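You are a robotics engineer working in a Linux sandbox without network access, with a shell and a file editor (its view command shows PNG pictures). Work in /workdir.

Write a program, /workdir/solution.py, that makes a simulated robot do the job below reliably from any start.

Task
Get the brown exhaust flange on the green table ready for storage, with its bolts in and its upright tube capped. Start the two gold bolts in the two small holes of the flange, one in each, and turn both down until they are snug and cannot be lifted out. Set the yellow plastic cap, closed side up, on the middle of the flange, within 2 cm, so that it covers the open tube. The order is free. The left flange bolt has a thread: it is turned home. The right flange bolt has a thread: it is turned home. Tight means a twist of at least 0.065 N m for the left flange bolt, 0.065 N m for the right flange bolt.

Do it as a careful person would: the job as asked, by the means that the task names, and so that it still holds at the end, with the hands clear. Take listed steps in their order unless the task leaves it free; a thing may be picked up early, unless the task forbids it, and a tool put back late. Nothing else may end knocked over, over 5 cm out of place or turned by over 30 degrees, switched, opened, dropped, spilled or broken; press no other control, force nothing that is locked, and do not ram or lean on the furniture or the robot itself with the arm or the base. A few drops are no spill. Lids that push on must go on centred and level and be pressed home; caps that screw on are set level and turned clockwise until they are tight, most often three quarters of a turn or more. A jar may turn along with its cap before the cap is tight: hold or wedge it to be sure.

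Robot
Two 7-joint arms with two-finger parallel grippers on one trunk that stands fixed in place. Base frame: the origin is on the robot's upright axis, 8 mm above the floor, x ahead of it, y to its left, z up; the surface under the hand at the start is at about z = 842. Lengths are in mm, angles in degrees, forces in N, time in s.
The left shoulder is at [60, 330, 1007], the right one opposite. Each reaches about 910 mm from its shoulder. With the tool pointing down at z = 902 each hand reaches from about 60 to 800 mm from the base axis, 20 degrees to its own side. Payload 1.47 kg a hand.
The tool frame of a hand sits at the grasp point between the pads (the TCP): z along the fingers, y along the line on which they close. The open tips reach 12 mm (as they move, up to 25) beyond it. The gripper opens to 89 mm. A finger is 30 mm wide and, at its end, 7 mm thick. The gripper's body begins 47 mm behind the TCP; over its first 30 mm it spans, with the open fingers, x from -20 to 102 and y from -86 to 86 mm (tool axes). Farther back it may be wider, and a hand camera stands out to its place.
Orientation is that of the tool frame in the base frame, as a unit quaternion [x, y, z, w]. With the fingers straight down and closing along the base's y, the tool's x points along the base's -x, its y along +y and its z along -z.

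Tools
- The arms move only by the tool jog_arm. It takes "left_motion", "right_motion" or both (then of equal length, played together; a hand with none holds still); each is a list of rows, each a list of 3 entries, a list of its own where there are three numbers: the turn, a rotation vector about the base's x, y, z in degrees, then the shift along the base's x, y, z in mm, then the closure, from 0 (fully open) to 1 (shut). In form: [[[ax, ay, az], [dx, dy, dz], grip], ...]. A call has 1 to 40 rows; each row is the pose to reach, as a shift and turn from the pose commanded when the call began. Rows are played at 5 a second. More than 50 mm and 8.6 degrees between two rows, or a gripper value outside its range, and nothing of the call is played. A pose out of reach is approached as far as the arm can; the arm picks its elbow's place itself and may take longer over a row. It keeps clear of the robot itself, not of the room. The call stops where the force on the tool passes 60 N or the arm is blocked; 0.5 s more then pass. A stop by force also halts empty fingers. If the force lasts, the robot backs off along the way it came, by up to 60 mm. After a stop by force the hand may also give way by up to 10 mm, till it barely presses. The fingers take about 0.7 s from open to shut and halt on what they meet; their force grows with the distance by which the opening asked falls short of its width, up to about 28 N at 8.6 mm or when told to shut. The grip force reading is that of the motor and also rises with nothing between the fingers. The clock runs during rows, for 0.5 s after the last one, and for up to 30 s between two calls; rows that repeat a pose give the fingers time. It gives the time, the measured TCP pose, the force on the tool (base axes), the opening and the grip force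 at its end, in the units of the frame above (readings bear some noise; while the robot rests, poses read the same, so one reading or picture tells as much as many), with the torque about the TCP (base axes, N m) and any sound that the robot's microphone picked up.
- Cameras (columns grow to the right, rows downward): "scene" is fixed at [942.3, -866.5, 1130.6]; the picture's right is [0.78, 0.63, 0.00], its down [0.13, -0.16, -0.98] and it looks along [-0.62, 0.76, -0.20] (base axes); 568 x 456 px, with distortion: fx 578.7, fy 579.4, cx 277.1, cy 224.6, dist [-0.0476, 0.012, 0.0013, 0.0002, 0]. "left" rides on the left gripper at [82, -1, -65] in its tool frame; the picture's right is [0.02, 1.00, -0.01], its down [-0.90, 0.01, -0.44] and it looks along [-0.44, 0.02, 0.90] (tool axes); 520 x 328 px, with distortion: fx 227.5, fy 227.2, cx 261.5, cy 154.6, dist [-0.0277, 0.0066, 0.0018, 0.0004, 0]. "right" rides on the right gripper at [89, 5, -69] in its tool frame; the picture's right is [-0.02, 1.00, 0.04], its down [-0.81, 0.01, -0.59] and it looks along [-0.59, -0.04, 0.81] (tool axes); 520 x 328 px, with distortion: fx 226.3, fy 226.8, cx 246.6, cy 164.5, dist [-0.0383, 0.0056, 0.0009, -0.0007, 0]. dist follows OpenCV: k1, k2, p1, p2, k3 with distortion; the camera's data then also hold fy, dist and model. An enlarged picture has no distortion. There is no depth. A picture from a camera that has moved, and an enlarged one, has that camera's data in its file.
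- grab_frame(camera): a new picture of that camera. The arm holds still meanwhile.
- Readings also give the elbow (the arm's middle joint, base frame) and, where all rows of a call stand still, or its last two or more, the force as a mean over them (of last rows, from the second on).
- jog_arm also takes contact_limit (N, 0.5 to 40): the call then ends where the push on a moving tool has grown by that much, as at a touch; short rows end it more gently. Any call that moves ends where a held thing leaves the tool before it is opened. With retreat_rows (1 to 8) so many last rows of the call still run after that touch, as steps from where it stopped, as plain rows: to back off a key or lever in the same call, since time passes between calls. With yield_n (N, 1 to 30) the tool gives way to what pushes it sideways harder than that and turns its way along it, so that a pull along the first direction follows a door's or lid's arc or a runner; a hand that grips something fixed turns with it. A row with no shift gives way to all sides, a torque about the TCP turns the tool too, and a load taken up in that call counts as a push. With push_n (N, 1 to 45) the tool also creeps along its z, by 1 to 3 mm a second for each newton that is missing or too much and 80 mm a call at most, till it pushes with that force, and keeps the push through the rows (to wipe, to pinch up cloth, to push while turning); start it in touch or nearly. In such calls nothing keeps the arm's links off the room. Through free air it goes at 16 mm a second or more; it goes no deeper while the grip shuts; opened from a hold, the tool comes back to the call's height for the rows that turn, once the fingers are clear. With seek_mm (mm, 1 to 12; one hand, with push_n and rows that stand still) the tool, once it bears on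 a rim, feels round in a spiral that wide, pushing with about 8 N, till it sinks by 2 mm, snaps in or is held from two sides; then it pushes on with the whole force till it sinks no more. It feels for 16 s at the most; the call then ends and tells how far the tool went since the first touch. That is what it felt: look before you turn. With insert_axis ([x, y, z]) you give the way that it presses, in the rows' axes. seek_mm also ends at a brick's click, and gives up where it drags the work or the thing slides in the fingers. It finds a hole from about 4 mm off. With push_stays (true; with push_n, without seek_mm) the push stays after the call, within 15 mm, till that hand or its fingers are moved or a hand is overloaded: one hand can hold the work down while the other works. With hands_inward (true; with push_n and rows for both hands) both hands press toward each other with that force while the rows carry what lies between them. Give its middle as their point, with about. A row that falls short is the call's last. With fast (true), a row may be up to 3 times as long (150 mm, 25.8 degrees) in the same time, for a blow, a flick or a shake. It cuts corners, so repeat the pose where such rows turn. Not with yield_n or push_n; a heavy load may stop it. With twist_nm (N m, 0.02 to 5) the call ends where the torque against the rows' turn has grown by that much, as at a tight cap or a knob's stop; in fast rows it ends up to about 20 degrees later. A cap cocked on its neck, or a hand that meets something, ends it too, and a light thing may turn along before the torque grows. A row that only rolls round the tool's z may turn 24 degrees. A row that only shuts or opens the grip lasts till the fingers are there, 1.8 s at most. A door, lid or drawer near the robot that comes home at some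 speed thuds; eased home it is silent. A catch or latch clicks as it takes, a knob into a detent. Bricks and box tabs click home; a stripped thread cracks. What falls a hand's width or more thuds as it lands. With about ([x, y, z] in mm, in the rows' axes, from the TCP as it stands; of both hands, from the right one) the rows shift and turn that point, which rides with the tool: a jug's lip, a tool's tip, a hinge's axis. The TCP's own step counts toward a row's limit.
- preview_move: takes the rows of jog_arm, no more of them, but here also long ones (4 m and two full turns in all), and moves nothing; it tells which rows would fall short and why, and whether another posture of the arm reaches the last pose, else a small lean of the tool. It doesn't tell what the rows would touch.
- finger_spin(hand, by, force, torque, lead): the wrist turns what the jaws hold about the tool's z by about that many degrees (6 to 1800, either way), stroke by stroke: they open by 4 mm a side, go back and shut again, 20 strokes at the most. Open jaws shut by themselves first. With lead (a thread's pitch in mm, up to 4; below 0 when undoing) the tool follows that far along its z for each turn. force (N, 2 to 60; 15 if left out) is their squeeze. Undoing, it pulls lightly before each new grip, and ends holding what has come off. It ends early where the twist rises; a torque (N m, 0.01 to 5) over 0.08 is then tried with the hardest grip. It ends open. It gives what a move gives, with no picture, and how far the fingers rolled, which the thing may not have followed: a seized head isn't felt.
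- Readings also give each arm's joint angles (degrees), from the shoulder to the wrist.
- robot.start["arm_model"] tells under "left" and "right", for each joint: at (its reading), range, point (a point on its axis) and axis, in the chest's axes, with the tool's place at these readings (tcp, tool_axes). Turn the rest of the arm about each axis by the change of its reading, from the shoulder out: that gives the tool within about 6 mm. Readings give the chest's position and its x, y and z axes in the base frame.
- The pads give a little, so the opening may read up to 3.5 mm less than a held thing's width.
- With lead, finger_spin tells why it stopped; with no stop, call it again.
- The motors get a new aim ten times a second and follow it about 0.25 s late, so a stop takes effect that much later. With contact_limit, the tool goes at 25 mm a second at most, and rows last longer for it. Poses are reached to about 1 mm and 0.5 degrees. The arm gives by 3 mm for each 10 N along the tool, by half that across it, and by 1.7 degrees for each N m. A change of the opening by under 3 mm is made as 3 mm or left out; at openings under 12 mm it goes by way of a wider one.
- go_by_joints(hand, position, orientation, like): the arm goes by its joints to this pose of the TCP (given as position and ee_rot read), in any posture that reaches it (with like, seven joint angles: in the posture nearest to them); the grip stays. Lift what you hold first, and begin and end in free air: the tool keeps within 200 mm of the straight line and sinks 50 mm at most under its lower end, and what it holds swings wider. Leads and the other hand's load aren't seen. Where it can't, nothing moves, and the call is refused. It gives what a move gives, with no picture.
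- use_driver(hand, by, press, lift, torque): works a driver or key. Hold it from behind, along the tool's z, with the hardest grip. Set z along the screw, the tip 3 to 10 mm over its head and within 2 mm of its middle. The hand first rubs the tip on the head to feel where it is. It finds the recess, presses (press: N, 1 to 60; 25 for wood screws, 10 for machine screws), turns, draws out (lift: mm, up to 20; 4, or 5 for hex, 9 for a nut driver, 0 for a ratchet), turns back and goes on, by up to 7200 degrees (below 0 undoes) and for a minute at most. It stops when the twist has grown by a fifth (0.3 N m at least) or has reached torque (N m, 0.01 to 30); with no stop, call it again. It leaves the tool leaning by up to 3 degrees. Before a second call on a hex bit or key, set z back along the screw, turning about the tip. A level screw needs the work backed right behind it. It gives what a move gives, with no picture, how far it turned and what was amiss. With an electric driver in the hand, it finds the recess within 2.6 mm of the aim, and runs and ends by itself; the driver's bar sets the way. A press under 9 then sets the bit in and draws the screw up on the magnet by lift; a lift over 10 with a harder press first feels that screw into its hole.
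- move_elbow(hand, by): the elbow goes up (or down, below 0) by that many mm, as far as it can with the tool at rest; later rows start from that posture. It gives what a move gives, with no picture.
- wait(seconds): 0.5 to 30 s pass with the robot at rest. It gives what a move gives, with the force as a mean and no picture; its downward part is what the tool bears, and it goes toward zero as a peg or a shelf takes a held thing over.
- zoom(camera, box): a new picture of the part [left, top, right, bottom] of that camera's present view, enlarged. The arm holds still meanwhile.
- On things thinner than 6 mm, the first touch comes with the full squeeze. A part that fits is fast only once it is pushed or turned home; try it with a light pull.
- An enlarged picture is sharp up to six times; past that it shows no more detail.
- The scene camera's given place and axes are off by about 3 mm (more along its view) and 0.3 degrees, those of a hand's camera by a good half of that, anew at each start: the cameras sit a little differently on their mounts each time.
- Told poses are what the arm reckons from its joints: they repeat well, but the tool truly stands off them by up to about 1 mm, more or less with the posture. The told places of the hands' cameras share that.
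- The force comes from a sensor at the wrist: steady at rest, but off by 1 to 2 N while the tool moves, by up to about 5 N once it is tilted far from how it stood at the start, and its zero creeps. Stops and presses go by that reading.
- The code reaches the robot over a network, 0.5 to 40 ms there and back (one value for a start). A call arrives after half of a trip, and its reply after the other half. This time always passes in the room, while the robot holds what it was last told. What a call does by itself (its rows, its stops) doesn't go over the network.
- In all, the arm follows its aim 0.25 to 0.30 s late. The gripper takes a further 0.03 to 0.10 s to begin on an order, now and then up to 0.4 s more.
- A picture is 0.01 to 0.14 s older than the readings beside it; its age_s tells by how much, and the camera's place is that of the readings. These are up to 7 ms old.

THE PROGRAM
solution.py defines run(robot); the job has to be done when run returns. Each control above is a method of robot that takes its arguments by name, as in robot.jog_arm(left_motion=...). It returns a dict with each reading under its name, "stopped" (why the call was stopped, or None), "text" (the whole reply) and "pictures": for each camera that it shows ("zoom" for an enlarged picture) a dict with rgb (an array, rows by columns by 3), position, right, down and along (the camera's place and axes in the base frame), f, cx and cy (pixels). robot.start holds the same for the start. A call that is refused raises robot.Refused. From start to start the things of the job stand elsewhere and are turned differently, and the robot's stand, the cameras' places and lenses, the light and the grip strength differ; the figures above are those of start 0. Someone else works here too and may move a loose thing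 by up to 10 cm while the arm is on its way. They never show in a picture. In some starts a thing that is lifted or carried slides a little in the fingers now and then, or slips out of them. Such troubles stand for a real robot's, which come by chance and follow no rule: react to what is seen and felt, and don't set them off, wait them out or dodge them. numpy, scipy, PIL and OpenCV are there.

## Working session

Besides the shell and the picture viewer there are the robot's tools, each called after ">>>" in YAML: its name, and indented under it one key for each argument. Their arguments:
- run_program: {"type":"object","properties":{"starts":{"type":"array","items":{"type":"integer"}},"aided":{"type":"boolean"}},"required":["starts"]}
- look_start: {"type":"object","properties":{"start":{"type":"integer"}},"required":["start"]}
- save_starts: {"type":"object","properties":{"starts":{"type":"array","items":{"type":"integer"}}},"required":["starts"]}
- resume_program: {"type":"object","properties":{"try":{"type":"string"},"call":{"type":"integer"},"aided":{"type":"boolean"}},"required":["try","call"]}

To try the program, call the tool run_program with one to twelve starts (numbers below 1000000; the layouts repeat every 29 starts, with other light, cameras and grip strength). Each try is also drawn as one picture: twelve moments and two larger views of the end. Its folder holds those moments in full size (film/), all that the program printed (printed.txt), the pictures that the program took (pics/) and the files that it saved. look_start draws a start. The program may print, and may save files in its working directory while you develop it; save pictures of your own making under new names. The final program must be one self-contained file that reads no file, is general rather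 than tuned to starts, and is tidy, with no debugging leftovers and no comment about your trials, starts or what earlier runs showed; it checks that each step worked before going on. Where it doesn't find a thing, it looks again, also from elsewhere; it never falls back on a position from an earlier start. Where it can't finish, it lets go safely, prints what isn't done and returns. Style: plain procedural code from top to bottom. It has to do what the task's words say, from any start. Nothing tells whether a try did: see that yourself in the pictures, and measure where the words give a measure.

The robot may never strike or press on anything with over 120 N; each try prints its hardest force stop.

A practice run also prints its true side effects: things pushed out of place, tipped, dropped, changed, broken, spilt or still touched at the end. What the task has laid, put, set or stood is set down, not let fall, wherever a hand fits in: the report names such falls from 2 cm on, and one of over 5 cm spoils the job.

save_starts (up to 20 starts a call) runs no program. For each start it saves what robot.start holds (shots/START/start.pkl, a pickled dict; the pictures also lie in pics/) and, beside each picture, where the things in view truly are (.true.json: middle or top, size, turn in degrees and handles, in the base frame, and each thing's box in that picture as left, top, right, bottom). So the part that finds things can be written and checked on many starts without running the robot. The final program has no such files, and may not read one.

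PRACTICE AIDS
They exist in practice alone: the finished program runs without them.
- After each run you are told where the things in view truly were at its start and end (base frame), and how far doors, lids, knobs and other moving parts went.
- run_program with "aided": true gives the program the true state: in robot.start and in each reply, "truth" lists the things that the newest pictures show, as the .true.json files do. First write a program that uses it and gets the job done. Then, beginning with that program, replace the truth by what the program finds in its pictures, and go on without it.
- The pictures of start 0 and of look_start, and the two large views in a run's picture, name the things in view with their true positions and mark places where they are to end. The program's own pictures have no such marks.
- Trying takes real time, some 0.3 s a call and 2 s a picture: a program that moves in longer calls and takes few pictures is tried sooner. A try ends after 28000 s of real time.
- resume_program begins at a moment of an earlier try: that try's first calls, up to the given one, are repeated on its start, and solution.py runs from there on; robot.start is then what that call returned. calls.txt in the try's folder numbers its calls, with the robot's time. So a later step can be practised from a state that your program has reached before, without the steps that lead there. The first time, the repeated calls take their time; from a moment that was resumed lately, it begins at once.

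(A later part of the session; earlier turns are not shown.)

```bash
cd /workdir && wc -l src/*.py dev/debug.py && cat src/10_shapes.py src/20_pictures.py
```

```text
  145 src/10_shapes.py
  202 src/20_pictures.py
  119 src/30_search.py
  213 src/40_motion.py
  227 src/50_looking.py
  317 src/60_job.py
   69 dev/debug.py
 1292 total
"""Screws both gold bolts into the exhaust flange and sets the yellow cap on its tube."""
import cv2
import numpy as np
from scipy import ndimage
from scipy.spatial import cKDTree
from scipy.spatial.transform import Rotation

UP = np.array([0.0, 0.0, 1.0])

# Nominal sizes of the parts in mm. Each part's origin is the middle of its foot.
PLATE_TOP, TUBE_TOP, TUBE_RADIUS, HOLE_OFFSET = 20.0, 55.0, 25.5, 57.0
SHANK_LENGTH, COLLAR_TOP, BOLT_LENGTH = 15.0, 18.0, 31.0
COLLAR_RADIUS, HEAD_WIDTH, PITCH = 11.8, 17.0, 1.5
CAP_RADIUS, CAP_HEIGHT = 26.6, 16.0
DECK_HALF, DECK_TOP = np.array([200.0, 85.0]), 109.0
LOW_THINGS = 37.0       # other small things on the table are no taller than this
NOMINAL_TABLE = 847.0   # only where the search for the table's height begins

SHOULDER = {"left": np.array([60.0, 330.0, 1007.0]), "right": np.array([60.0, -330.0, 1007.0])}
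UPPER_ARM, FOREARM, WRIST_OFFSET, WRIST_TO_TCP = 298.0, 351.0, 76.0, 247.0
FULL_WIDTH, PAD_HALF = 88.8, 15.0
HIGH = 210.0            # with the TCP this far above the table the hand clears everything on it
SNUG = 0.11             # N m, with a margin over what the task calls tight


# ---------------------------------------------------------------- geometry

def turn(axis, degrees):
    return Rotation.from_euler(axis, degrees, degrees=True).as_matrix()


def turn_by(vector):
    return Rotation.from_rotvec(vector, degrees=True).as_matrix()


def direction(degrees):
    return turn("z", degrees)[:, 0]


def bearing(vector):
    return np.degrees(np.arctan2(vector[1], vector[0]))


def wrap(degrees, period=360):
    return (degrees + period / 2) % period - period / 2


def length(vectors):
    return np.linalg.norm(vectors, axis=-1)


def unit(vectors):
    return vectors / np.maximum(length(vectors), 1e-9)[..., None]


def place(pose, points):
    """Takes points from the frame of a pose (rotation, position) to the base frame."""
    return np.asarray(points, float) @ pose[0].T + pose[1]


def unplace(pose, points):
    return (np.asarray(points, float) - pose[1]) @ pose[0]


def ring(radius, z, corners=32, x=0.0):
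    angles = np.arange(corners) * 2 * np.pi / corners
    return np.stack([x + radius * np.cos(angles), radius * np.sin(angles), np.full(corners, z)], 1)


def oblong(x0, x1, y0, y1, z):
    return np.array([[x0, y0, z], [x1, y0, z], [x1, y1, z], [x0, y1, z]], float)


def plate_outline(z):
    points = np.vstack([ring(46, z), ring(20, z, x=HOLE_OFFSET), ring(20, z, x=-HOLE_OFFSET)])
    return points[cv2.convexHull(points[:, :2].astype(np.float32), returnPoints=False)[:, 0]]


def make_shape(solids, marks, spacing):
    """Samples the edges of convex solids (lower and upper outline) and of outlines drawn on them.

    The upright edges of a round solid carry the normals of their two faces: they
    show only where one face is turned to the eye and the other away from it.
    """
    planes, lines, sharp = [], [], np.zeros((2, 3))
    for lower, upper in solids:
        sides = unit(np.cross(np.roll(lower, -1, 0) - lower, upper - lower))
        normals = np.vstack([sides, -UP, UP])
        planes.append((normals, (normals * np.vstack([lower, lower[0], upper[0]])).sum(1)))
        for i in range(len(lower)):
            lines.append((lower[i], upper[i], sharp if len(lower) <= 6 else sides[[i - 1, i]]))
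    for outline in [outline for solid in solids for outline in solid] + marks:
        lines += [(a, b, sharp) for a, b in zip(outline, np.roll(outline, -1, 0))]
    samples = []
    for a, b, faces in lines:
        count = max(1, round(length(b - a) / spacing))
        samples += [(a + (b - a) * (i + 0.5) / count, unit(b - a), *faces) for i in range(count)]
    samples = np.unique(np.round(samples, 4), axis=0)
    return {"solids": [np.vstack(solid) for solid in solids], "planes": planes,
            "points": samples[:, 0], "tangents": samples[:, 1], "faces": samples[:, 2:]}


def hidden(shape, eye, points):
    """Tells which points the shape hides from the eye, all in the shape's frame."""
    result = np.zeros(len(points), bool)
    for normals, offsets in shape["planes"]:
        slope = (points - eye) @ normals.T
        crossing = (offsets - 0.15 - normals @ eye) / np.where(slope == 0, 1e-9, slope)
        enter = np.where(slope < 0, crossing, 0).max(1).clip(0, None)
        result |= enter < np.where(slope >= 0, crossing, 1).min(1).clip(None, 1)
    return result


FLANGE = make_shape(
    [(plate_outline(0.5), plate_outline(PLATE_TOP)),
     (ring(TUBE_RADIUS + 4.5, PLATE_TOP), ring(TUBE_RADIUS, PLATE_TOP + 5.5)),
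     (ring(TUBE_RADIUS, PLATE_TOP + 5.5), ring(TUBE_RADIUS, TUBE_TOP))],
    [ring(21.8, TUBE_TOP, 48), ring(4.7, PLATE_TOP, 24, HOLE_OFFSET), ring(4.7, PLATE_TOP, 24, -HOLE_OFFSET)], 5)
BOLT = make_shape(
    [(ring(4.7, 0.3, 14), ring(4.7, SHANK_LENGTH, 14)),
     (ring(COLLAR_RADIUS, SHANK_LENGTH), ring(COLLAR_RADIUS, COLLAR_TOP)),
     (ring(9.8, COLLAR_TOP + 1, 6), ring(9.8, BOLT_LENGTH - 1.2, 6)),
     (ring(9.8, BOLT_LENGTH - 1.2, 6), ring(8.65, BOLT_LENGTH, 6))], [], 1.6)
CAP = make_shape([(ring(CAP_RADIUS, 0, 48), ring(CAP_RADIUS, CAP_HEIGHT, 48))], [], 4)
CYLINDER_HEAD = make_shape(
    [tuple(oblong(-DECK_HALF[0], DECK_HALF[0], -DECK_HALF[1], DECK_HALF[1], z) for z in (0, DECK_TOP))], [], 8)


def tip_reach(width):
    """How far the fingertips stand out beyond the TCP; they swing on 55 mm links."""
    return np.sqrt(55.0 ** 2 - (width / 2 - 9) ** 2) - 30


def hand_solids(width):
    """Fingers, links, body, the box on its back and the wrist, in the tool frame."""
    tip, half = tip_reach(width), width / 2
    solids = [(oblong(-39, 39, -50, 50, -150), oblong(-24, 24, -53, 53, -42)),
              (oblong(-58, -30, -20, 20, -117), oblong(-58, -30, -20, 20, -76)),
              (ring(47, -300, 12), ring(47, -150, 12))]
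    for x, thick, back, front in ((15.5, 7, tip - 40, tip), (11, 12.5, tip - 55, tip - 7), (16, 43, -80, tip - 48)):
        for y0, y1 in ((half, half + thick), (-half - thick, -half)):
            solids.append((oblong(-x, x, y0, y1, back), oblong(-x, x, y0, y1, front)))
    return solids


# ---------------------------------------------------------------- pictures

def make_view(picture, tool=None, width=None):
    """Prepares a picture; one from a hand's camera comes with that hand's pose and opening."""
    rgb = np.asarray(picture["rgb"])
    distortion = picture.get("dist")
    view = {"rgb": rgb, "log": cv2.GaussianBlur(np.log(rgb.astype(np.float32) + 12), (0, 0), 0.8),
            "told": (np.stack([picture[axis] for axis in ("right", "down", "along")], 1), np.array(picture["position"])),
            "focal": np.array([picture["f"], picture.get("fy") or picture["f"]]),
            "centre": np.array([picture["cx"], picture["cy"]]),
            "dist": np.zeros(5) if distortion is None else np.array(distortion),
            "tool": tool, "clear": np.ones(rgb.shape[:2], np.float32)}
    view["pose"] = view["told"]
    if tool is not None:
        rows, columns = np.mgrid[2:rgb.shape[0]:4, 2:rgb.shape[1]:4]
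        eye = view["pose"][1]
        far = eye + 300 * rays(view, np.stack([columns.ravel(), rows.ravel()], 1))
        covered = hidden(make_shape(hand_solids(width), [], 500), unplace(tool, eye), unplace(tool, far))
        covered = ndimage.binary_dilation(covered.reshape(rows.shape), iterations=2)
        view["clear"] = cv2.resize(np.float32(~covered), rgb.shape[1::-1], interpolation=cv2.INTER_NEAREST)
    return view


def corrected(view, mount_error):
    """The view with a hand camera's shift and turn on its mount allowed for."""
    if view["tool"] is None:
        return view
    return dict(view, pose=(view["told"][0] @ turn_by(mount_error[3:]), place(view["told"], mount_error[:3])))


def project(view, points):
    seen = unplace(view["pose"], points)
    depth = np.maximum(seen[..., 2], 0.3 * length(seen))
    x, y = seen[..., 0] / depth, seen[..., 1] / depth
    k1, k2, p1, p2 = view["dist"][:4]
    r2 = x * x + y * y
    gain = 1 + k1 * r2 + k2 * r2 * r2
    bent = np.stack([x * gain + 2 * p1 * x * y + p2 * (r2 + 2 * x * x),
                     y * gain + 2 * p2 * x * y + p1 * (r2 + 2 * y * y)], -1)
    return np.where(seen[..., 2:] > 0, bent * view["focal"] + view["centre"], -99)


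def rays(view, pixels):
    flat = ((np.asarray(pixels, float) - view["centre"]) / view["focal"]).reshape(-1, 1, 2)
    flat = cv2.undistortPoints(flat, np.eye(3), view["dist"])[:, 0]
    return unit(np.c_[flat, np.ones(len(flat))]) @ view["pose"][0].T


def on_level(view, pixels, z):
    lines, eye = rays(view, pixels), view["pose"][1]
    return eye + lines * (z - eye[2]) / np.minimum(lines[:, 2:], -1e-3)


def pixels_per_mm(view, point):
    return view["focal"][0] / max(unplace(view["pose"], point)[2], 1.0)


def sample(image, pixels):
    pixels = np.asarray(pixels, np.float32)
    values = cv2.remap(image, pixels.reshape(len(pixels), -1, 2), None, cv2.INTER_LINEAR, None, cv2.BORDER_REPLICATE)
    return values.reshape(pixels.shape[:-1] + image.shape[2:])


def in_sight(view, pixels):
    inside = ((pixels > 2) & (pixels < np.array(view["clear"].shape[::-1]) - 3)).all(-1)
    return inside & (sample(view["clear"], pixels) > 0.99)


def level_grid(middle, half, cell, z):
    """Points of a level square, indexed by x and then y."""
    steps = np.arange(-half, half + 1, cell)
    x, y = np.meshgrid(middle[0] + steps, middle[1] + steps, indexing="ij")
    return np.dstack([x, y, np.full_like(x, z)])


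def yellowness(view):
    red, green, blue = np.moveaxis(view["log"], 2, 0)
    return (red + green) / 2 - blue


# ---------------------------------------------------------------- fitting shapes to edges

def visible_edges(view, shape, pose):
    """The shape's edge points that the view shows, their pixels and their normals in the picture."""
    eye = unplace(pose, view["pose"][1])
    facing = np.einsum("nfk,nk->nf", shape["faces"], eye - shape["points"])
    shown = (facing.prod(1) <= 0) & ~hidden(shape, eye, shape["points"])
    pixels = project(view, place(pose, shape["points"]))
    along = unit(project(view, place(pose, shape["points"] + 0.05 * shape["tangents"])) - pixels)
    shown &= in_sight(view, pixels)
    return shape["points"][shown], pixels[shown], along[shown, ::-1] * [1, -1]


def edge_strength(view, pixels, normals, offsets):
    """Contrast across each edge point, less that along it, at offsets along its normal."""
    spots = pixels[:, None] + normals[:, None] * offsets[:, None]
    across, along = (length(sample(view["log"], spots + step[:, None]) - sample(view["log"], spots - step[:, None]))
                     for step in (normals, normals[:, ::-1] * [1, -1]))
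    return np.maximum(across - along, 0)


def edge_support(view, shape, pose):
    """From 0 to 1, how much of the shape's edges the view bears out."""
    _, pixels, normals = visible_edges(view, shape, pose)
    if len(pixels) < 0.15 * len(shape["points"]):
        return 0.0
    slack = max(1.0, 0.25 * pixels_per_mm(view, pose[1]))
    return float(np.tanh(edge_strength(view, pixels, normals, np.linspace(-slack, slack, 5)).max(1) / 0.12).mean())


def match_edges(view, shape, pose, reach):
    """Pairs the shape's edge points with picture edges within reach mm."""
    points, pixels, normals = visible_edges(view, shape, pose)
    if not len(points):
        return points, pixels, normals, np.zeros(0)
    scale = pixels_per_mm(view, pose[1])
    span = reach * scale + 1.5
    offsets = np.linspace(-span, span, 41)
    strength = edge_strength(view, pixels, normals, offsets)
    peaks = strength >= ndimage.maximum_filter1d(strength, 2 * int(20 / span) + 3, axis=1)
    best = (peaks * np.tanh(strength / 0.3) * np.exp(-(offsets / span) ** 2)).argmax(1)
    weights = np.tanh(strength[np.arange(len(best)), best] / 0.12) * (best > 0) * (best < 40)
    return points, pixels + normals * offsets[best, None], normals, weights / (0.2 * span)


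def fit_shape(views, shape, pose, freedom, reaches, mount_error=None):
    """Fits a pose to the edges in the views, and with mount_error the hand camera's mount too.

    freedom holds the expected error of the shift along the base axes, of the turn about
    them and of the size; 0 fixes it. A size goes into the pose's rotation as a factor.
    """
    spread = np.r_[freedom, np.zeros(6) if mount_error is None else [2, 2, 3, 0.2, 0.2, 0.2]]
    free = np.flatnonzero(spread)

    def unpack(steps):
        change = np.zeros(13)
        change[free] = steps * spread[free]
        fitted = ((1 + change[6]) * turn_by(change[3:6]) @ pose[0], pose[1] + change[:3])
        if mount_error is None:
            return fitted, views, None
        return fitted, [corrected(view, mount_error + change[7:]) for view in views], mount_error + change[7:]

    def misses(steps, matches):
        fitted, cameras, _ = unpack(steps)
        return np.concatenate([((project(view, place(fitted, points)) - targets) * normals).sum(1) * weights
                               for view, (points, targets, normals, weights) in zip(cameras, matches)])

    steps, identity = np.zeros(len(free)), np.eye(len(free))
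    for reach in reaches:
        fitted, cameras, _ = unpack(steps)
        matches = [match_edges(view, shape, fitted, reach) for view in cameras]
        miss = misses(steps, matches)
        slopes = np.stack([misses(steps + 0.01 * nudge, matches) - miss for nudge in identity], 1) / 0.01
        change = np.zeros(len(free))
        for softness in (9, 4, 2, 1, 1):
            trusted = slopes.T * 0.2 / (1 + (miss + slopes @ change) ** 2 / softness)
            change = -np.linalg.solve(trusted @ slopes + identity, trusted @ miss + steps)
        steps += change
    fitted, _, mount_error = unpack(steps)
    return fitted if mount_error is None else (fitted, mount_error)


def edge_field(views, grid):
    """Edge directions on a level grid as doubled angles, averaged over the views."""
    total, count = 0, 0
    for view in views:
        pixels = project(view, grid)
        flat = cv2.GaussianBlur(sample(view["log"], pixels), (0, 0), 0.7)
        seen = ndimage.binary_erosion(in_sight(view, pixels), iterations=2)
        square = ((cv2.Sobel(flat, -1, 0, 1) + 1j * cv2.Sobel(flat, -1, 1, 0)) ** 2).sum(2)
        total = total + seen * square / (abs(square) + 0.25)
        count = count + seen
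    return total / np.maximum(count, 0.4 * len(views))


def outline_response(field, outlines, cell):
    """How well the edge field follows the outlines when they are laid round each of its cells."""
    marks = make_shape([], outlines, cell)
    half = int(abs(marks["points"][:, :2]).max() / cell) + 2
    kernel = np.zeros((2 * half + 1, 2 * half + 1), complex)
    cells = np.round(marks["points"][:, :2] / cell).astype(int) + half
    np.add.at(kernel, tuple(cells.T), -(marks["tangents"] @ [1, 1j, 0]) ** 2 / len(cells))
    return sum(cv2.filter2D(np.float32(part(field)), -1, np.float32(part(kernel)), borderType=cv2.BORDER_CONSTANT)
               for part in (np.real, np.imag))


def search_flange(views, middle, half, table_heights):
    """The likeliest pose of the flange round middle, and its score."""
    best, cell = (None, 0.0), 3
    outlines = [plate_outline(0), ring(4.7, 0, 16, HOLE_OFFSET), ring(4.7, 0, 16, -HOLE_OFFSET)]
    for table in table_heights:
        grid = level_grid(middle, half, cell, table)
        plate = edge_field(views, grid + PLATE_TOP * UP)
        tube = outline_response(edge_field(views, grid + TUBE_TOP * UP), [ring(22, 0)], cell)
        for yaw in range(0, 180, 6):
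            score = 0.7 * outline_response(plate, [line @ turn("z", yaw).T for line in outlines], cell) + 0.3 * tube
            spot = np.unravel_index(score.argmax(), score.shape)
            if score[spot] > best[1]:
                best = ((turn("z", yaw), grid[spot]), float(score[spot]))
    return best
```

```bash
cd /workdir && cat src/30_search.py
```

```text
def disc_mean(values, inner, outer):
    x, y = np.mgrid[-int(outer):int(outer) + 1, -int(outer):int(outer) + 1]
    kernel = np.float32((np.hypot(x, y) >= inner) & (np.hypot(x, y) <= outer))
    return cv2.filter2D(np.float32(values), -1, kernel / kernel.sum())


def search_yellow(views, middle, half, z, radius):
    """Spots of that radius at level z that are yellower than all round them, the strongest first."""
    cell = 2
    grid = level_grid(middle, half, cell, z)
    around = np.round(ring((radius + 16) / cell, 0, 12)[:, :2]).astype(int)
    total, count = 0, 0
    for view in views:
        pixels = project(view, grid)
        yellow, colour = sample(yellowness(view), pixels), sample(view["log"], pixels)
        pure = yellow - np.maximum(abs(colour[..., 0] - colour[..., 1] - 0.2) - 0.25, 0) * 2
        beside = np.sort([np.roll(yellow, tuple(shift), (0, 1)) for shift in around], 0)[-4]
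        seen = disc_mean(in_sight(view, pixels), 0, radius / cell) > 0.9
        total = total + seen * np.clip(disc_mean(pure, 0, 0.85 * radius / cell) - beside, 0, None)
        count = count + seen
    score = total / np.maximum(count, min(2, len(views)))
    peaks = np.argwhere((score == ndimage.maximum_filter(score, int(2 * radius / cell) + 1)) & (score > 0.1))
    return sorted(((grid[tuple(peak)], float(score[tuple(peak)])) for peak in peaks), key=lambda spot: -spot[1])


def search_cylinder_head(views, middle, table):
    """Finds the cylinder head by its deck: an oblong whose marks coincide in all views at that height."""
    cell = 3
    grid = level_grid(middle, 690, cell, table + DECK_TOP)
    total, squares, count = 0, 0, 0
    for view in views:
        pixels = project(view, grid)
        flat = sample(view["log"].mean(2), pixels)
        seen = ndimage.binary_erosion(in_sight(view, pixels), iterations=2) & (length(grid - view["pose"][1]) < 520)
        marks = seen * np.tanh((cv2.GaussianBlur(flat, (0, 0), 0.7) - cv2.GaussianBlur(flat, (0, 0), 2)) / 0.05)
        total, squares, count = total + marks, squares + marks ** 2, count + seen
    agreement = disc_mean(total ** 2 - squares, 0, 4) / (disc_mean((squares + 0.03 * count) * (count - 1), 0, 4) + 0.3)
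    evidence = np.float32(np.clip(agreement, 0, 0.7) - 0.25 * (count > 1))
    field = edge_field(views, grid)
    best = (None, 0.0)
    for yaw in range(0, 180, 3):
        corners = oblong(-DECK_HALF[0], DECK_HALF[0], -DECK_HALF[1], DECK_HALF[1], 0) @ turn("z", yaw).T
        half = int(length(DECK_HALF) / cell) + 1
        kernel = cv2.fillConvexPoly(np.zeros((2 * half + 1,) * 2, np.float32), np.int32(corners[:, 1::-1] / cell + half + 0.5), 1)
        score = cv2.filter2D(evidence, -1, kernel / kernel.sum()) + outline_response(field, [corners], cell)
        spot = np.unravel_index(score.argmax(), score.shape)
        if score[spot] > best[1]:
            best = ((turn("z", yaw), grid[spot] - DECK_TOP * UP), float(score[spot]))
    return best


def silhouette(view, shape, pose):
    mask = np.zeros(view["clear"].shape, np.uint8)
    for corners in shape["solids"]:
        cv2.fillConvexPoly(mask, cv2.convexHull(np.int32(project(view, place(pose, corners)) * 8)), 1, shift=3)
    return mask > 0


def search_clutter(view, shape, pose, table):
    """Where the sharp edges of things other than the given one fall on the table."""
    scale = pixels_per_mm(view, pose[1])
    sharp = np.hypot(*(length(slope) for slope in np.gradient(view["log"], axis=(0, 1)))) > 0.11
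    sharp &= (view["clear"] > 0) & (ndimage.distance_transform_edt(~silhouette(view, shape, pose)) > 2 * scale + 3)
    labels, _ = ndimage.label(ndimage.binary_dilation(sharp, iterations=2))
    long = [False] + [max(side.stop - side.start for side in box) > 7 * scale + 6 for box in ndimage.find_objects(labels)]
    pixels = np.argwhere(sharp & np.array(long)[labels])[:, ::-1]
    return on_level(view, pixels, table) if len(pixels) else np.zeros((0, 3))


def yellow_patch(view, spot, radius):
    """The pixels of the yellow or golden thing of about that radius at the spot."""
    yellow = yellowness(view)
    apart = length(np.moveaxis(np.indices(yellow.shape)[::-1], 0, 2) - project(view, spot)) / pixels_per_mm(view, spot)
    core, beside = apart < 0.7 * radius, (abs(apart - radius - 16) < 4) & (view["clear"] > 0)
    if not core.any() or not beside.any():
        return np.zeros(yellow.shape, bool)
    level = 0.4 * np.median(yellow[core]) + 0.6 * np.percentile(yellow[beside], 65)
    labels, _ = ndimage.label(ndimage.binary_opening((yellow > level) & (apart < radius + 16)))
    return ndimage.binary_fill_holes(labels == 1 + np.bincount(labels[core], minlength=2)[1:].argmax())


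def overlap(view, shape, pose, patch):
    drawn, clear = silhouette(view, shape, pose), view["clear"] > 0
    return (drawn & patch & clear).sum() / max(((drawn | patch) & clear).sum(), 1)


def match_patch(view, shape, poses, patch, freedom):
    """Slides each pose onto the patch, fits the likeliest to the edges and gives the best with its score."""
    if patch.sum() < 30:
        return None, 0.0
    middle, slid = np.argwhere(patch).mean(0)[::-1], []
    for rotation, position in poses:
        drawn = np.argwhere(silhouette(view, shape, (rotation, position)))
        if len(drawn):
            level = place((rotation, position), shape["points"].mean(0))[2]
            here, there = on_level(view, [drawn.mean(0)[::-1], middle], level)
            slid.append((rotation, position + there - here))
    slid.sort(key=lambda pose: -overlap(view, shape, pose, patch))
    fits = [fit_shape([view], shape, pose, freedom, [2, 1.5, 1, 0.6, 0.3, 0.2]) for pose in slid[:6]]
    scores = [(overlap(view, shape, pose, patch) + edge_support(view, shape, pose)) / 2 for pose in fits]
    return max(zip(fits, scores), key=lambda fit: fit[1], default=(None, 0.0))


def match_bolt(view, spot, floor):
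    """A bolt near the spot, standing on its shank or its head or lying on its side."""
    foot = np.r_[spot[:2], floor]
    poses = [(turn("z", yaw), foot) for yaw in range(0, 60, 15)]
    poses += [(turn("z", yaw) @ turn("y", 180), foot + BOLT_LENGTH * UP) for yaw in range(0, 60, 30)]
    for yaw in range(0, 360, 15):
        rotation = turn("z", yaw) @ turn("y", 100)
        poses.append((rotation, foot + 12 * UP - 16.5 * rotation[:, 2]))
    return match_patch(view, BOLT, poses, yellow_patch(view, spot, 10), [3, 3, 0, 0, 0, 15, 0])


def match_cap(view, spot, floor):
    pose = (np.eye(3), np.r_[spot[:2], floor])
    return match_patch(view, CAP, [pose], yellow_patch(view, spot, CAP_RADIUS), [3, 3, 0, 0, 0, 0, 0.02])
```

```bash
cd /workdir && cat src/40_motion.py src/50_looking.py
```

```text
# ---------------------------------------------------------------- planning
# A stance is [x, y, z, yaw, lean]: the TCP, the way the hand's camera faces, and the
# hand's lean about its closing line, which stays level. A lean over 0 raises the camera.

def stance_pose(stance):
    return turn("ZY", [stance[3], stance[4] + 180]), np.array(stance[:3], float)


def shifted(stance, shift):
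    return np.r_[stance[:3] + shift, stance[3:]]


def tool_pose(job):
    reading, hand = job["reading"], job["hand"]
    return Rotation.from_quat(reading[hand + "_ee_rot"]).as_matrix(), np.array(reading[hand + "_position"], float)


def present_stance(job):
    rotation, position = tool_pose(job)
    yaw = bearing(rotation[:, 1]) - 90
    return np.r_[position, yaw, np.degrees(np.arctan2(-rotation[:, 2] @ direction(yaw), -rotation[2, 2]))]


def heading(job, point):
    return bearing(point[:3] - SHOULDER[job["hand"]])


def wrist_turn(job, stance):
    """The yaw counted from the arm's heading. The last joint's stops lie near 0 and 360."""
    return (stance[3] - heading(job, stance)) % 360


def wrist_point(job, stance):
    axis = stance_pose(stance)[0][:, 2]
    outward = stance[:3] - WRIST_TO_TCP * axis - SHOULDER[job["hand"]]
    return SHOULDER[job["hand"]] + outward - WRIST_OFFSET * unit(outward - (outward @ axis) * axis)


def spare_reach(job, stance):
    return UPPER_ARM + FOREARM - length(wrist_point(job, stance) - SHOULDER[job["hand"]])


def within_reach(job, stance, spare):
    """The stance, drawn toward the shoulder till that much reach is to spare."""
    for _ in range(4):
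        stance = shifted(stance, -max(spare - spare_reach(job, stance), 0) * direction(heading(job, stance)))
    return stance


def arm_underside(job, stance):
    shoulder, wrist = SHOULDER[job["hand"]], wrist_point(job, stance)
    span, line = length(wrist - shoulder), unit(wrist - shoulder)
    side = unit(np.cross(UP, line))
    along = (span ** 2 + UPPER_ARM ** 2 - FOREARM ** 2) / (2 * span)
    elbow = shoulder + along * line + np.sqrt(max(UPPER_ARM ** 2 - along ** 2, 0)) * np.cross(line, side)
    bones = np.vstack([np.linspace(shoulder, elbow, 6), np.linspace(elbow, wrist, 8)])
    return np.vstack([bones - 60 * UP, bones - 45 * UP + 60 * side, bones - 45 * UP - 60 * side])


def hand_points(job, width):
    """Points on the hand, its camera and what it holds, in the tool frame."""
    x, y, z = job["mount"][1]
    camera = tuple(oblong(x - 14, x + 26, y - 20, y + 20, level) for level in (z - 30, z + 12))
    points = make_shape(hand_solids(width) + [camera], [], 12)["points"]
    if job["load"]:
        points = np.vstack([points, place(job["load"]["in_hand"], job["load"]["kind"]["shape"]["points"][::4])])
    return points


def gap_to_block(points, pose, half, top, rounding=0.0):
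    """Distance from an upright block with rounded corners; below 0 inside it."""
    local = unplace(pose, points)
    beyond = abs(local[..., :2]) - half
    return gap_from(length(np.maximum(beyond, 0)) + np.minimum(beyond.max(-1), 0) - rounding, local[..., 2] - top)


def gap_from(beside, above):
    return np.hypot(np.maximum(beside, 0), np.maximum(above, 0)) + np.minimum(np.maximum(beside, above), 0)


def room(job, stances, width, clutter=(), at_flange=False):
    """The hand's and arm's least distance from other things in each stance.

    Distances from low things, whose places are known better, count double.
    """
    hand = hand_points(job, width)
    points = np.array([np.vstack([place(stance_pose(stance), hand), arm_underside(job, stance)]) for stance in stances])
    height = points[..., 2] - job["table"]
    gaps = [2 * height[:, :len(hand)][:, hand[:, 2] < -20]]
    if job["cylinder_head"] is not None:
        for half, top in ((DECK_HALF + 12, 95), (DECK_HALF, DECK_TOP), (DECK_HALF - 12, 126), ([152, 54], 178)):
            gaps.append(gap_to_block(points, job["cylinder_head"], half, top))
    if job["flange"] is not None and not at_flange:
        blocks = (([HOLE_OFFSET, 0], LOW_THINGS, 20), ([20, 0], PLATE_TOP, 42), ([0, 0], TUBE_TOP, CAP_RADIUS))
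        gaps += [2 * gap_to_block(points, job["flange"], *block) for block in blocks]
    if len(clutter):
        low, beside = height < LOW_THINGS + 15, np.full(height.shape, 50.0)
        beside[low] = cKDTree(clutter[:, :2]).query(points[low][:, :2])[0] - 3
        gaps.append(2 * gap_from(beside, height - LOW_THINGS))
    return np.min([gap.min(1) for gap in gaps], 0)


def between(job, start, end, step):
    """Stances from start to end, turning the way that the wrist allows."""
    start, end = (np.r_[stance[:3], heading(job, stance) + wrist_turn(job, stance), stance[4]] for stance in (start, end))
    count = int(np.ceil(max(length((end - start)[:3]) / step, length((end - start)[3:]) / 8, 1)))
    return list(np.linspace(start, end, count + 1)[1:])


def plan_path(job, goal):
    """The lowest, then the most direct way to the goal that keeps clear of things."""
    start = present_stance(job)
    width = max(job["asked_width"], reading_of(job, "width"))
    needed = min(15, room(job, [start, goal], width).min() - 2)
    spare = min(12, spare_reach(job, start), spare_reach(job, goal))
    aside = unit(np.cross(UP, goal[:3] - start[:3]))
    lowest, best = max(start[2], goal[2]), (None, -np.inf)
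    for z in np.arange(lowest, max(lowest + 1, job["table"] + HIGH + 45), 30):
        leave, arrive = (within_reach(job, np.r_[end[:2], z, end[3:]], spare) for end in (start, goal))
        for detour, share in ((0, None), (0, 0), (0, 1), (70, 0.5), (-70, 0.5)):
            corners = [start, leave, arrive, goal]
            if share is not None:
                turning = leave[:3] + share * (arrive - leave)[:3] + detour * aside
                turns = [(heading(job, turning) + wrist_turn(job, end), end[4]) for end in (start, goal)]
                corners[2:2] = [within_reach(job, np.r_[turning, angles], spare) for angles in turns]
            legs = [(a, b) for a, b in zip(corners, corners[1:]) if length(np.r_[(b - a)[:3], wrap((b - a)[3:])]) > 0.5]
            least = room(job, [start] + [stance for leg in legs for stance in between(job, *leg, 20)], width).min()
            if least > best[1]:
                best = ([stance for leg in legs for stance in between(job, *leg, 25 if job["load"] else 40)], least)
            if least >= needed:
                return best[0]
    if best[1] < min(needed, 3):
        raise RuntimeError("there is no clear way for the hand")
    return best[0]


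# ---------------------------------------------------------------- moving

def reading_of(job, name):
    return job["reading"][f"{job['hand']}_{name}"]


def jog(job, steps, **options):
    """Plays (turn, shift) steps with the opening last asked for, and tells whether they were cut short."""
    closure = float(np.clip(1 - job["asked_width"] / FULL_WIDTH, 0, 1))
    rows = [[[float(a) for a in spin], [float(d) for d in shift], closure] for spin, shift in steps]
    job["reading"] = job["robot"].jog_arm(**{job["hand"] + "_motion": rows}, **options)
    if job["load"] and reading_of(job, "width") < job["load"]["width"] - 3:
        job["last_seen"], name, job["load"] = tool_pose(job)[1], job["load"]["kind"]["name"], None
        raise RuntimeError(f"the {name} slipped out of the fingers")
    return bool(job["reading"]["stopped"])


def follow(job, stances, **options):
    for first in range(0, len(stances), 40):
        rotation, position = tool_pose(job)
        poses = [stance_pose(stance) for stance in stances[first:first + 40]]
        steps = [(Rotation.from_matrix(r @ rotation.T).as_rotvec(degrees=True), p - position) for r, p in poses]
        if jog(job, steps, **options):
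            return True
    return False


def set_opening(job, width):
    job["asked_width"] = width
    jog(job, [(0 * UP, 0 * UP)])


def slide(job, goal, step=10, **options):
    return follow(job, between(job, present_stance(job), goal, step), **options)


def trim(job, goal):
    """Takes out what is left between the hand and the goal."""
    for _ in range(3):
        if length(goal[:2] - tool_pose(job)[1][:2]) > 0.45:
            slide(job, goal)


def travel(job, goal):
    stopped = follow(job, plan_path(job, goal))
    miss = present_stance(job) - goal
    if stopped or length(miss[:3]) > 6 or abs(wrap(miss[3:])).max() > 4:
        raise RuntimeError(f"the hand fell short of its goal ({job['reading']['stopped'] or 'out of reach'})")


def rise(job, height):
    """Straight up, till the TCP is that far above the table."""
    stance = present_stance(job)
    if stance[2] < job["table"] + height - 1:
        goal = np.r_[stance[:2], job["table"] + height, stance[3:]]
        follow(job, [within_reach(job, step, 1) for step in between(job, stance, goal, 15)])


def pause(job, seconds):
    job["reading"] = job["robot"].wait(seconds=seconds)


def park_other_arm(job, work):
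    """Swings the idle arm round its shoulder till it is out of the way."""
    other = dict(job, hand="left" if job["hand"] == "right" else "right")
    start, shoulder = present_stance(other), SHOULDER[other["hand"]]
    outward = np.sign(shoulder[1])
    swing = 0
    goal = np.r_[start[:2], max(start[2], job["table"] + HIGH + 60), start[3:]]
    while length((goal[:3] - work)[:2]) < 600 and outward * heading(other, goal) < 10:
        swing += 5 * outward
        goal = np.r_[(shoulder + 310 * direction(heading(other, start) + swing))[:2], goal[2], start[3] + swing, start[4]]
    if swing:
        follow(other, between(other, start, goal, 40))
        job["reading"] = other["reading"]


# ---------------------------------------------------------------- looking

# The loose parts: the height of the middle, the radius that looks yellow, and the radius of the rim there.
GOLD_BOLT = {"name": "bolt", "shape": BOLT, "match": match_bolt, "middle": 16.5, "spot": 10, "rim": COLLAR_RADIUS}
YELLOW_CAP = {"name": "cap", "shape": CAP, "match": match_cap, "middle": 8.0, "spot": 22, "rim": CAP_RADIUS}
GOOD_MATCH = 0.74


def middle_of(kind, pose):
    return place(pose, kind["middle"] * UP)


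def tilt_of(pose):
    return np.degrees(np.arccos(np.clip(unit(pose[0][:, 2])[2], -1, 1)))


def hole(job, side):
    return place(job["flange"], [side * HOLE_OFFSET, 0, PLATE_TOP])


def lens_at(job, tool):
    return dict(job["lens"], pose=(tool[0] @ job["mount"][0], place(tool, job["mount"][1])))


def take_view(job, point=None, radius=None):
    """A picture from the working hand's camera: all of it, or enlarged round a point."""
    tool = tool_pose(job)
    if point is None:
        picture = job["robot"].grab_frame(camera=job["hand"])["pictures"][job["hand"]]
    else:
        lens = lens_at(job, tool)
        size = np.array(lens["clear"].shape[::-1])
        half = np.minimum(max(radius * pixels_per_mm(lens, point), 26) * size / size[1], size / 2)
        middle = np.clip(project(lens, point), half, size - half)
        box = [int(edge) for edge in np.r_[middle - half, middle + half]]
        picture = job["robot"].zoom(camera=job["hand"], box=box)["pictures"]["zoom"]
    return corrected(make_view(picture, tool, reading_of(job, "width")), job["mount_error"])


def scene_view(job):
    return make_view(job["robot"].grab_frame(camera="scene")["pictures"]["scene"])


def nearest_end_first(job, wrist_turns):
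    return wrist_turns if wrist_turn(job, present_stance(job)) < 180 else wrist_turns[::-1]


def overhead(job, point, wrist, height=HIGH):
    return within_reach(job, np.r_[point[:2], job["table"] + height, heading(job, point) + wrist, 0], 25)


def look_round(job, point):
    """Whole pictures to all sides from high above the point."""
    views = []
    for wrist in nearest_end_first(job, range(30, 331, 60)):
        travel(job, overhead(job, point, wrist, HIGH + 30))
        views.append(take_view(job))
    return views


def go_to_see(job, point, radius):
    """Brings the camera to where it has a free view of what lies round the point."""
    now, around = present_stance(job), point + ring(radius, 0, 12)
    options = [overhead(job, point, wrist) for wrist in range(30, 331, 15)]

    def cost(stance):
        lens = lens_at(job, stance_pose(stance))
        unseen = ~in_sight(lens, project(lens, around))
        for shape, pose in ((CYLINDER_HEAD, job["cylinder_head"]), (FLANGE, job["flange"])):
            if pose is not None:
                unseen |= hidden(shape, unplace(pose, lens["pose"][1]), unplace(pose, (point + around) / 2))
        return 1000 * unseen.mean() + abs(wrist_turn(job, stance) - wrist_turn(job, now))

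    travel(job, min(options, key=cost))


def measure_flange(job, survey):
    """Finds the flange and looks at it from four sides, which also calibrates the hand's camera."""
    pose, score = search_flange(survey, survey[0]["tool"][1], 330, job["table"] + np.array([-10, 0, 10]))
    if score < 0.35:
        return False
    pose, error = fit_shape(survey, FLANGE, pose, [9, 9, 9, 0, 0, 9, 0], [5, 4, 3, 2, 1, 1], np.zeros(6))
    views = []
    for wrist, back in nearest_end_first(job, [(40, 0), (133, 70), (226, 0), (320, 70)]):
        travel(job, overhead(job, pose[1] - back * direction(heading(job, pose[1]) + wrist), wrist))
        pause(job, 0.5)
        views.append(take_view(job, pose[1] + 25 * UP, 85))
    pose, error = fit_shape(views + survey, FLANGE, pose, [9, 9, 9, 0.1, 0.1, 9, 0.02], [3, 2, 1, 0.5, 0.3, 0.3], error)
    if min(edge_support(corrected(view, error), FLANGE, pose) for view in views) < 0.55:
        return False
    job.update(flange=pose, table=pose[1][2], mount_error=error)
    return True


def survey_table(job, work):
    """Finds the flange, the table's height, the cylinder head and where the loose parts seem to be."""
    for place_to_look in [work, work] + list(work + ring(200, 0, 4)):
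        survey = look_round(job, place_to_look)
        if measure_flange(job, survey):
            break
    else:
        raise RuntimeError("the flange was not found")
    survey = [corrected(view, job["mount_error"]) for view in survey]
    head, score = search_cylinder_head(survey, survey[0]["tool"][1], job["table"])
    job["cylinder_head"] = head if score > 0.12 else None
    job["survey"] = survey


def see_flange(job, point):
    """Renews the flange's pose from where the hand is, and tells how far its holes have moved."""
    def blind_to_load(view):
        if job["load"]:
            covered = silhouette(view, job["load"]["kind"]["shape"], load_pose(job))
            view["clear"] = view["clear"] * ~ndimage.binary_dilation(covered, iterations=5)
        return view

    def fitted(view, pose):
        pose = fit_shape([view], FLANGE, pose, [5, 5, 0, 0, 0, 5, 0], [6, 4, 3, 2, 1, 0.5, 0.3])
        return pose if edge_support(view, FLANGE, pose) > 0.5 else None

    def searched(view):
        return fitted(view, search_flange([view], job["flange"][1], 240, [job["table"]])[0] or job["flange"])

    before = [hole(job, side) for side in (1, -1)]
    view = blind_to_load(take_view(job, (point + job["flange"][1]) / 2, 65))
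    pose = fitted(view, job["flange"]) or searched(view)
    for wrist in (None, 120, 240):
        if pose is None:
            if wrist:
                travel(job, overhead(job, job["flange"][1], wrist))
            pause(job, 1)
            pose = searched(blind_to_load(take_view(job)))
    if pose is None:
        raise RuntimeError("the flange is not to be seen")
    if pose[0][:, 0] @ job["flange"][0][:, 0] < 0:
        pose = (pose[0] @ turn("z", 180), pose[1])
    job["flange"] = pose
    return length(np.array([hole(job, side) for side in (1, -1)]) - before).max()


def hover_over_flange(job, stance_for):
    """Goes to a stance that depends on the flange's pose, and follows the flange if it has moved."""
    for _ in range(6):
        stance = stance_for()
        travel(job, stance)
        if see_flange(job, np.r_[stance[:2], job["table"] + TUBE_TOP]) < 2:
            return stance_for()
        pause(job, 1)
    raise RuntimeError("the flange does not come to rest")


def floor_at(job, point):
    on_plate = cv2.pointPolygonTest(np.float32(plate_outline(0)[:, :2]), tuple(unplace(job["flange"], point)[:2]), False)
    return job["table"] + (PLATE_TOP if on_plate > 0 else 0)


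def see_part(job, kind, point, radius):
    """The pose of a loose part within the radius of the point, or None, and the picture."""
    view = take_view(job, point, radius + kind["rim"])
    spots = search_yellow([view], point, radius + 40, point[2] + 4, kind["spot"])
    spots = [spot for spot, _ in spots if length((spot - point)[:2]) < radius + 10 and not is_taken(job, spot)]
    for spot in sorted(spots[:4], key=lambda spot: length(spot - point)):
        pose, score = kind["match"](view, spot, floor_at(job, spot))
        if score > GOOD_MATCH:
            return pose, view
    return None, view


def is_taken(job, spot):
    """Whether a golden spot is a bolt that is in its hole already, or a plug of the cylinder head."""
    if any(length((spot - hole(job, side))[:2]) < 16 for side in job["started"]):
        return True
    return job["cylinder_head"] is not None and gap_to_block(spot, job["cylinder_head"], DECK_HALF, DECK_TOP) < 5


def find_part(job, kind):
    """Looks for a loose part, ever more widely. Gives its pose and the low things round it."""
    near = job["flange"][1] if job["last_seen"] is None else job["last_seen"]
    near = np.r_[near[:2], job["table"] + kind["middle"]]

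    def from_above():
        go_to_see(job, near, 90)
        return [take_view(job)]

    sources = [from_above, lambda: [scene_view(job)], lambda: look_round(job, near)]
    sources += [lambda offset=offset: look_round(job, near + offset) for offset in ring(180, 0, 3)]
    if job["last_seen"] is None:
        sources.insert(0, lambda: job["survey"])
    for source in sources:
        spots = search_yellow(source(), near, 460, near[2] + 4, kind["spot"])
        spots = [(spot - 4 * UP, score) for spot, score in spots if score > 0.18 and not is_taken(job, spot)]
        spots.sort(key=lambda entry: length(entry[0] - near) / 1500 - min(entry[1], 0.033 * kind["spot"]))
        for spot, _ in spots[:4]:
            go_to_see(job, spot, 50)
            pose, view = see_part(job, kind, spot, 40)
            if pose is not None:
                job["last_seen"] = middle_of(kind, pose)
                return pose, search_clutter(view, kind["shape"], pose, job["table"])
    raise LookupError(f"no loose {kind['name']} was found")


def load_pose(job):
    tool, (rotation, position) = tool_pose(job), job["load"]["in_hand"]
    return tool[0] @ rotation, place(tool, position)


def see_load(job):
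    """Renews how the held part sits in the fingers."""
    shape, expected = job["load"]["kind"]["shape"], load_pose(job)
    middle, tool = middle_of(job["load"]["kind"], expected), tool_pose(job)
    view = take_view(job, middle, job["load"]["kind"]["rim"] + 12)
    pose = fit_shape([view], shape, expected, [1, 1, 0.4, 1.5, 1.5, 1, 0], [1.5, 1, 0.6, 0.3, 0.2])
    if edge_support(view, shape, pose) < 0.6:
        raise RuntimeError("the part has shifted in the fingers")
    job["load"]["in_hand"] = (tool[0].T @ pose[0], unplace(tool, pose[1]))


def see_bolt_in_hole(job, side):
    """The pose of the bolt that stands in that hole, or None."""
    mouth = hole(job, side)
    view = take_view(job, mouth + 15 * UP, 28)
    poses = [(turn("z", yaw), mouth - depth * UP) for yaw in range(0, 60, 20) for depth in np.linspace(0, SHANK_LENGTH, 6)]
    fits = [fit_shape([view], BOLT, pose, [0.4, 0.4, 3, 0, 0, 15, 0], [2, 1.5, 1, 0.5, 0.3]) for pose in poses]
    pose = max(fits, key=lambda fit: edge_support(view, BOLT, fit))
    return pose if edge_support(view, BOLT, pose) > 0.55 else None
```

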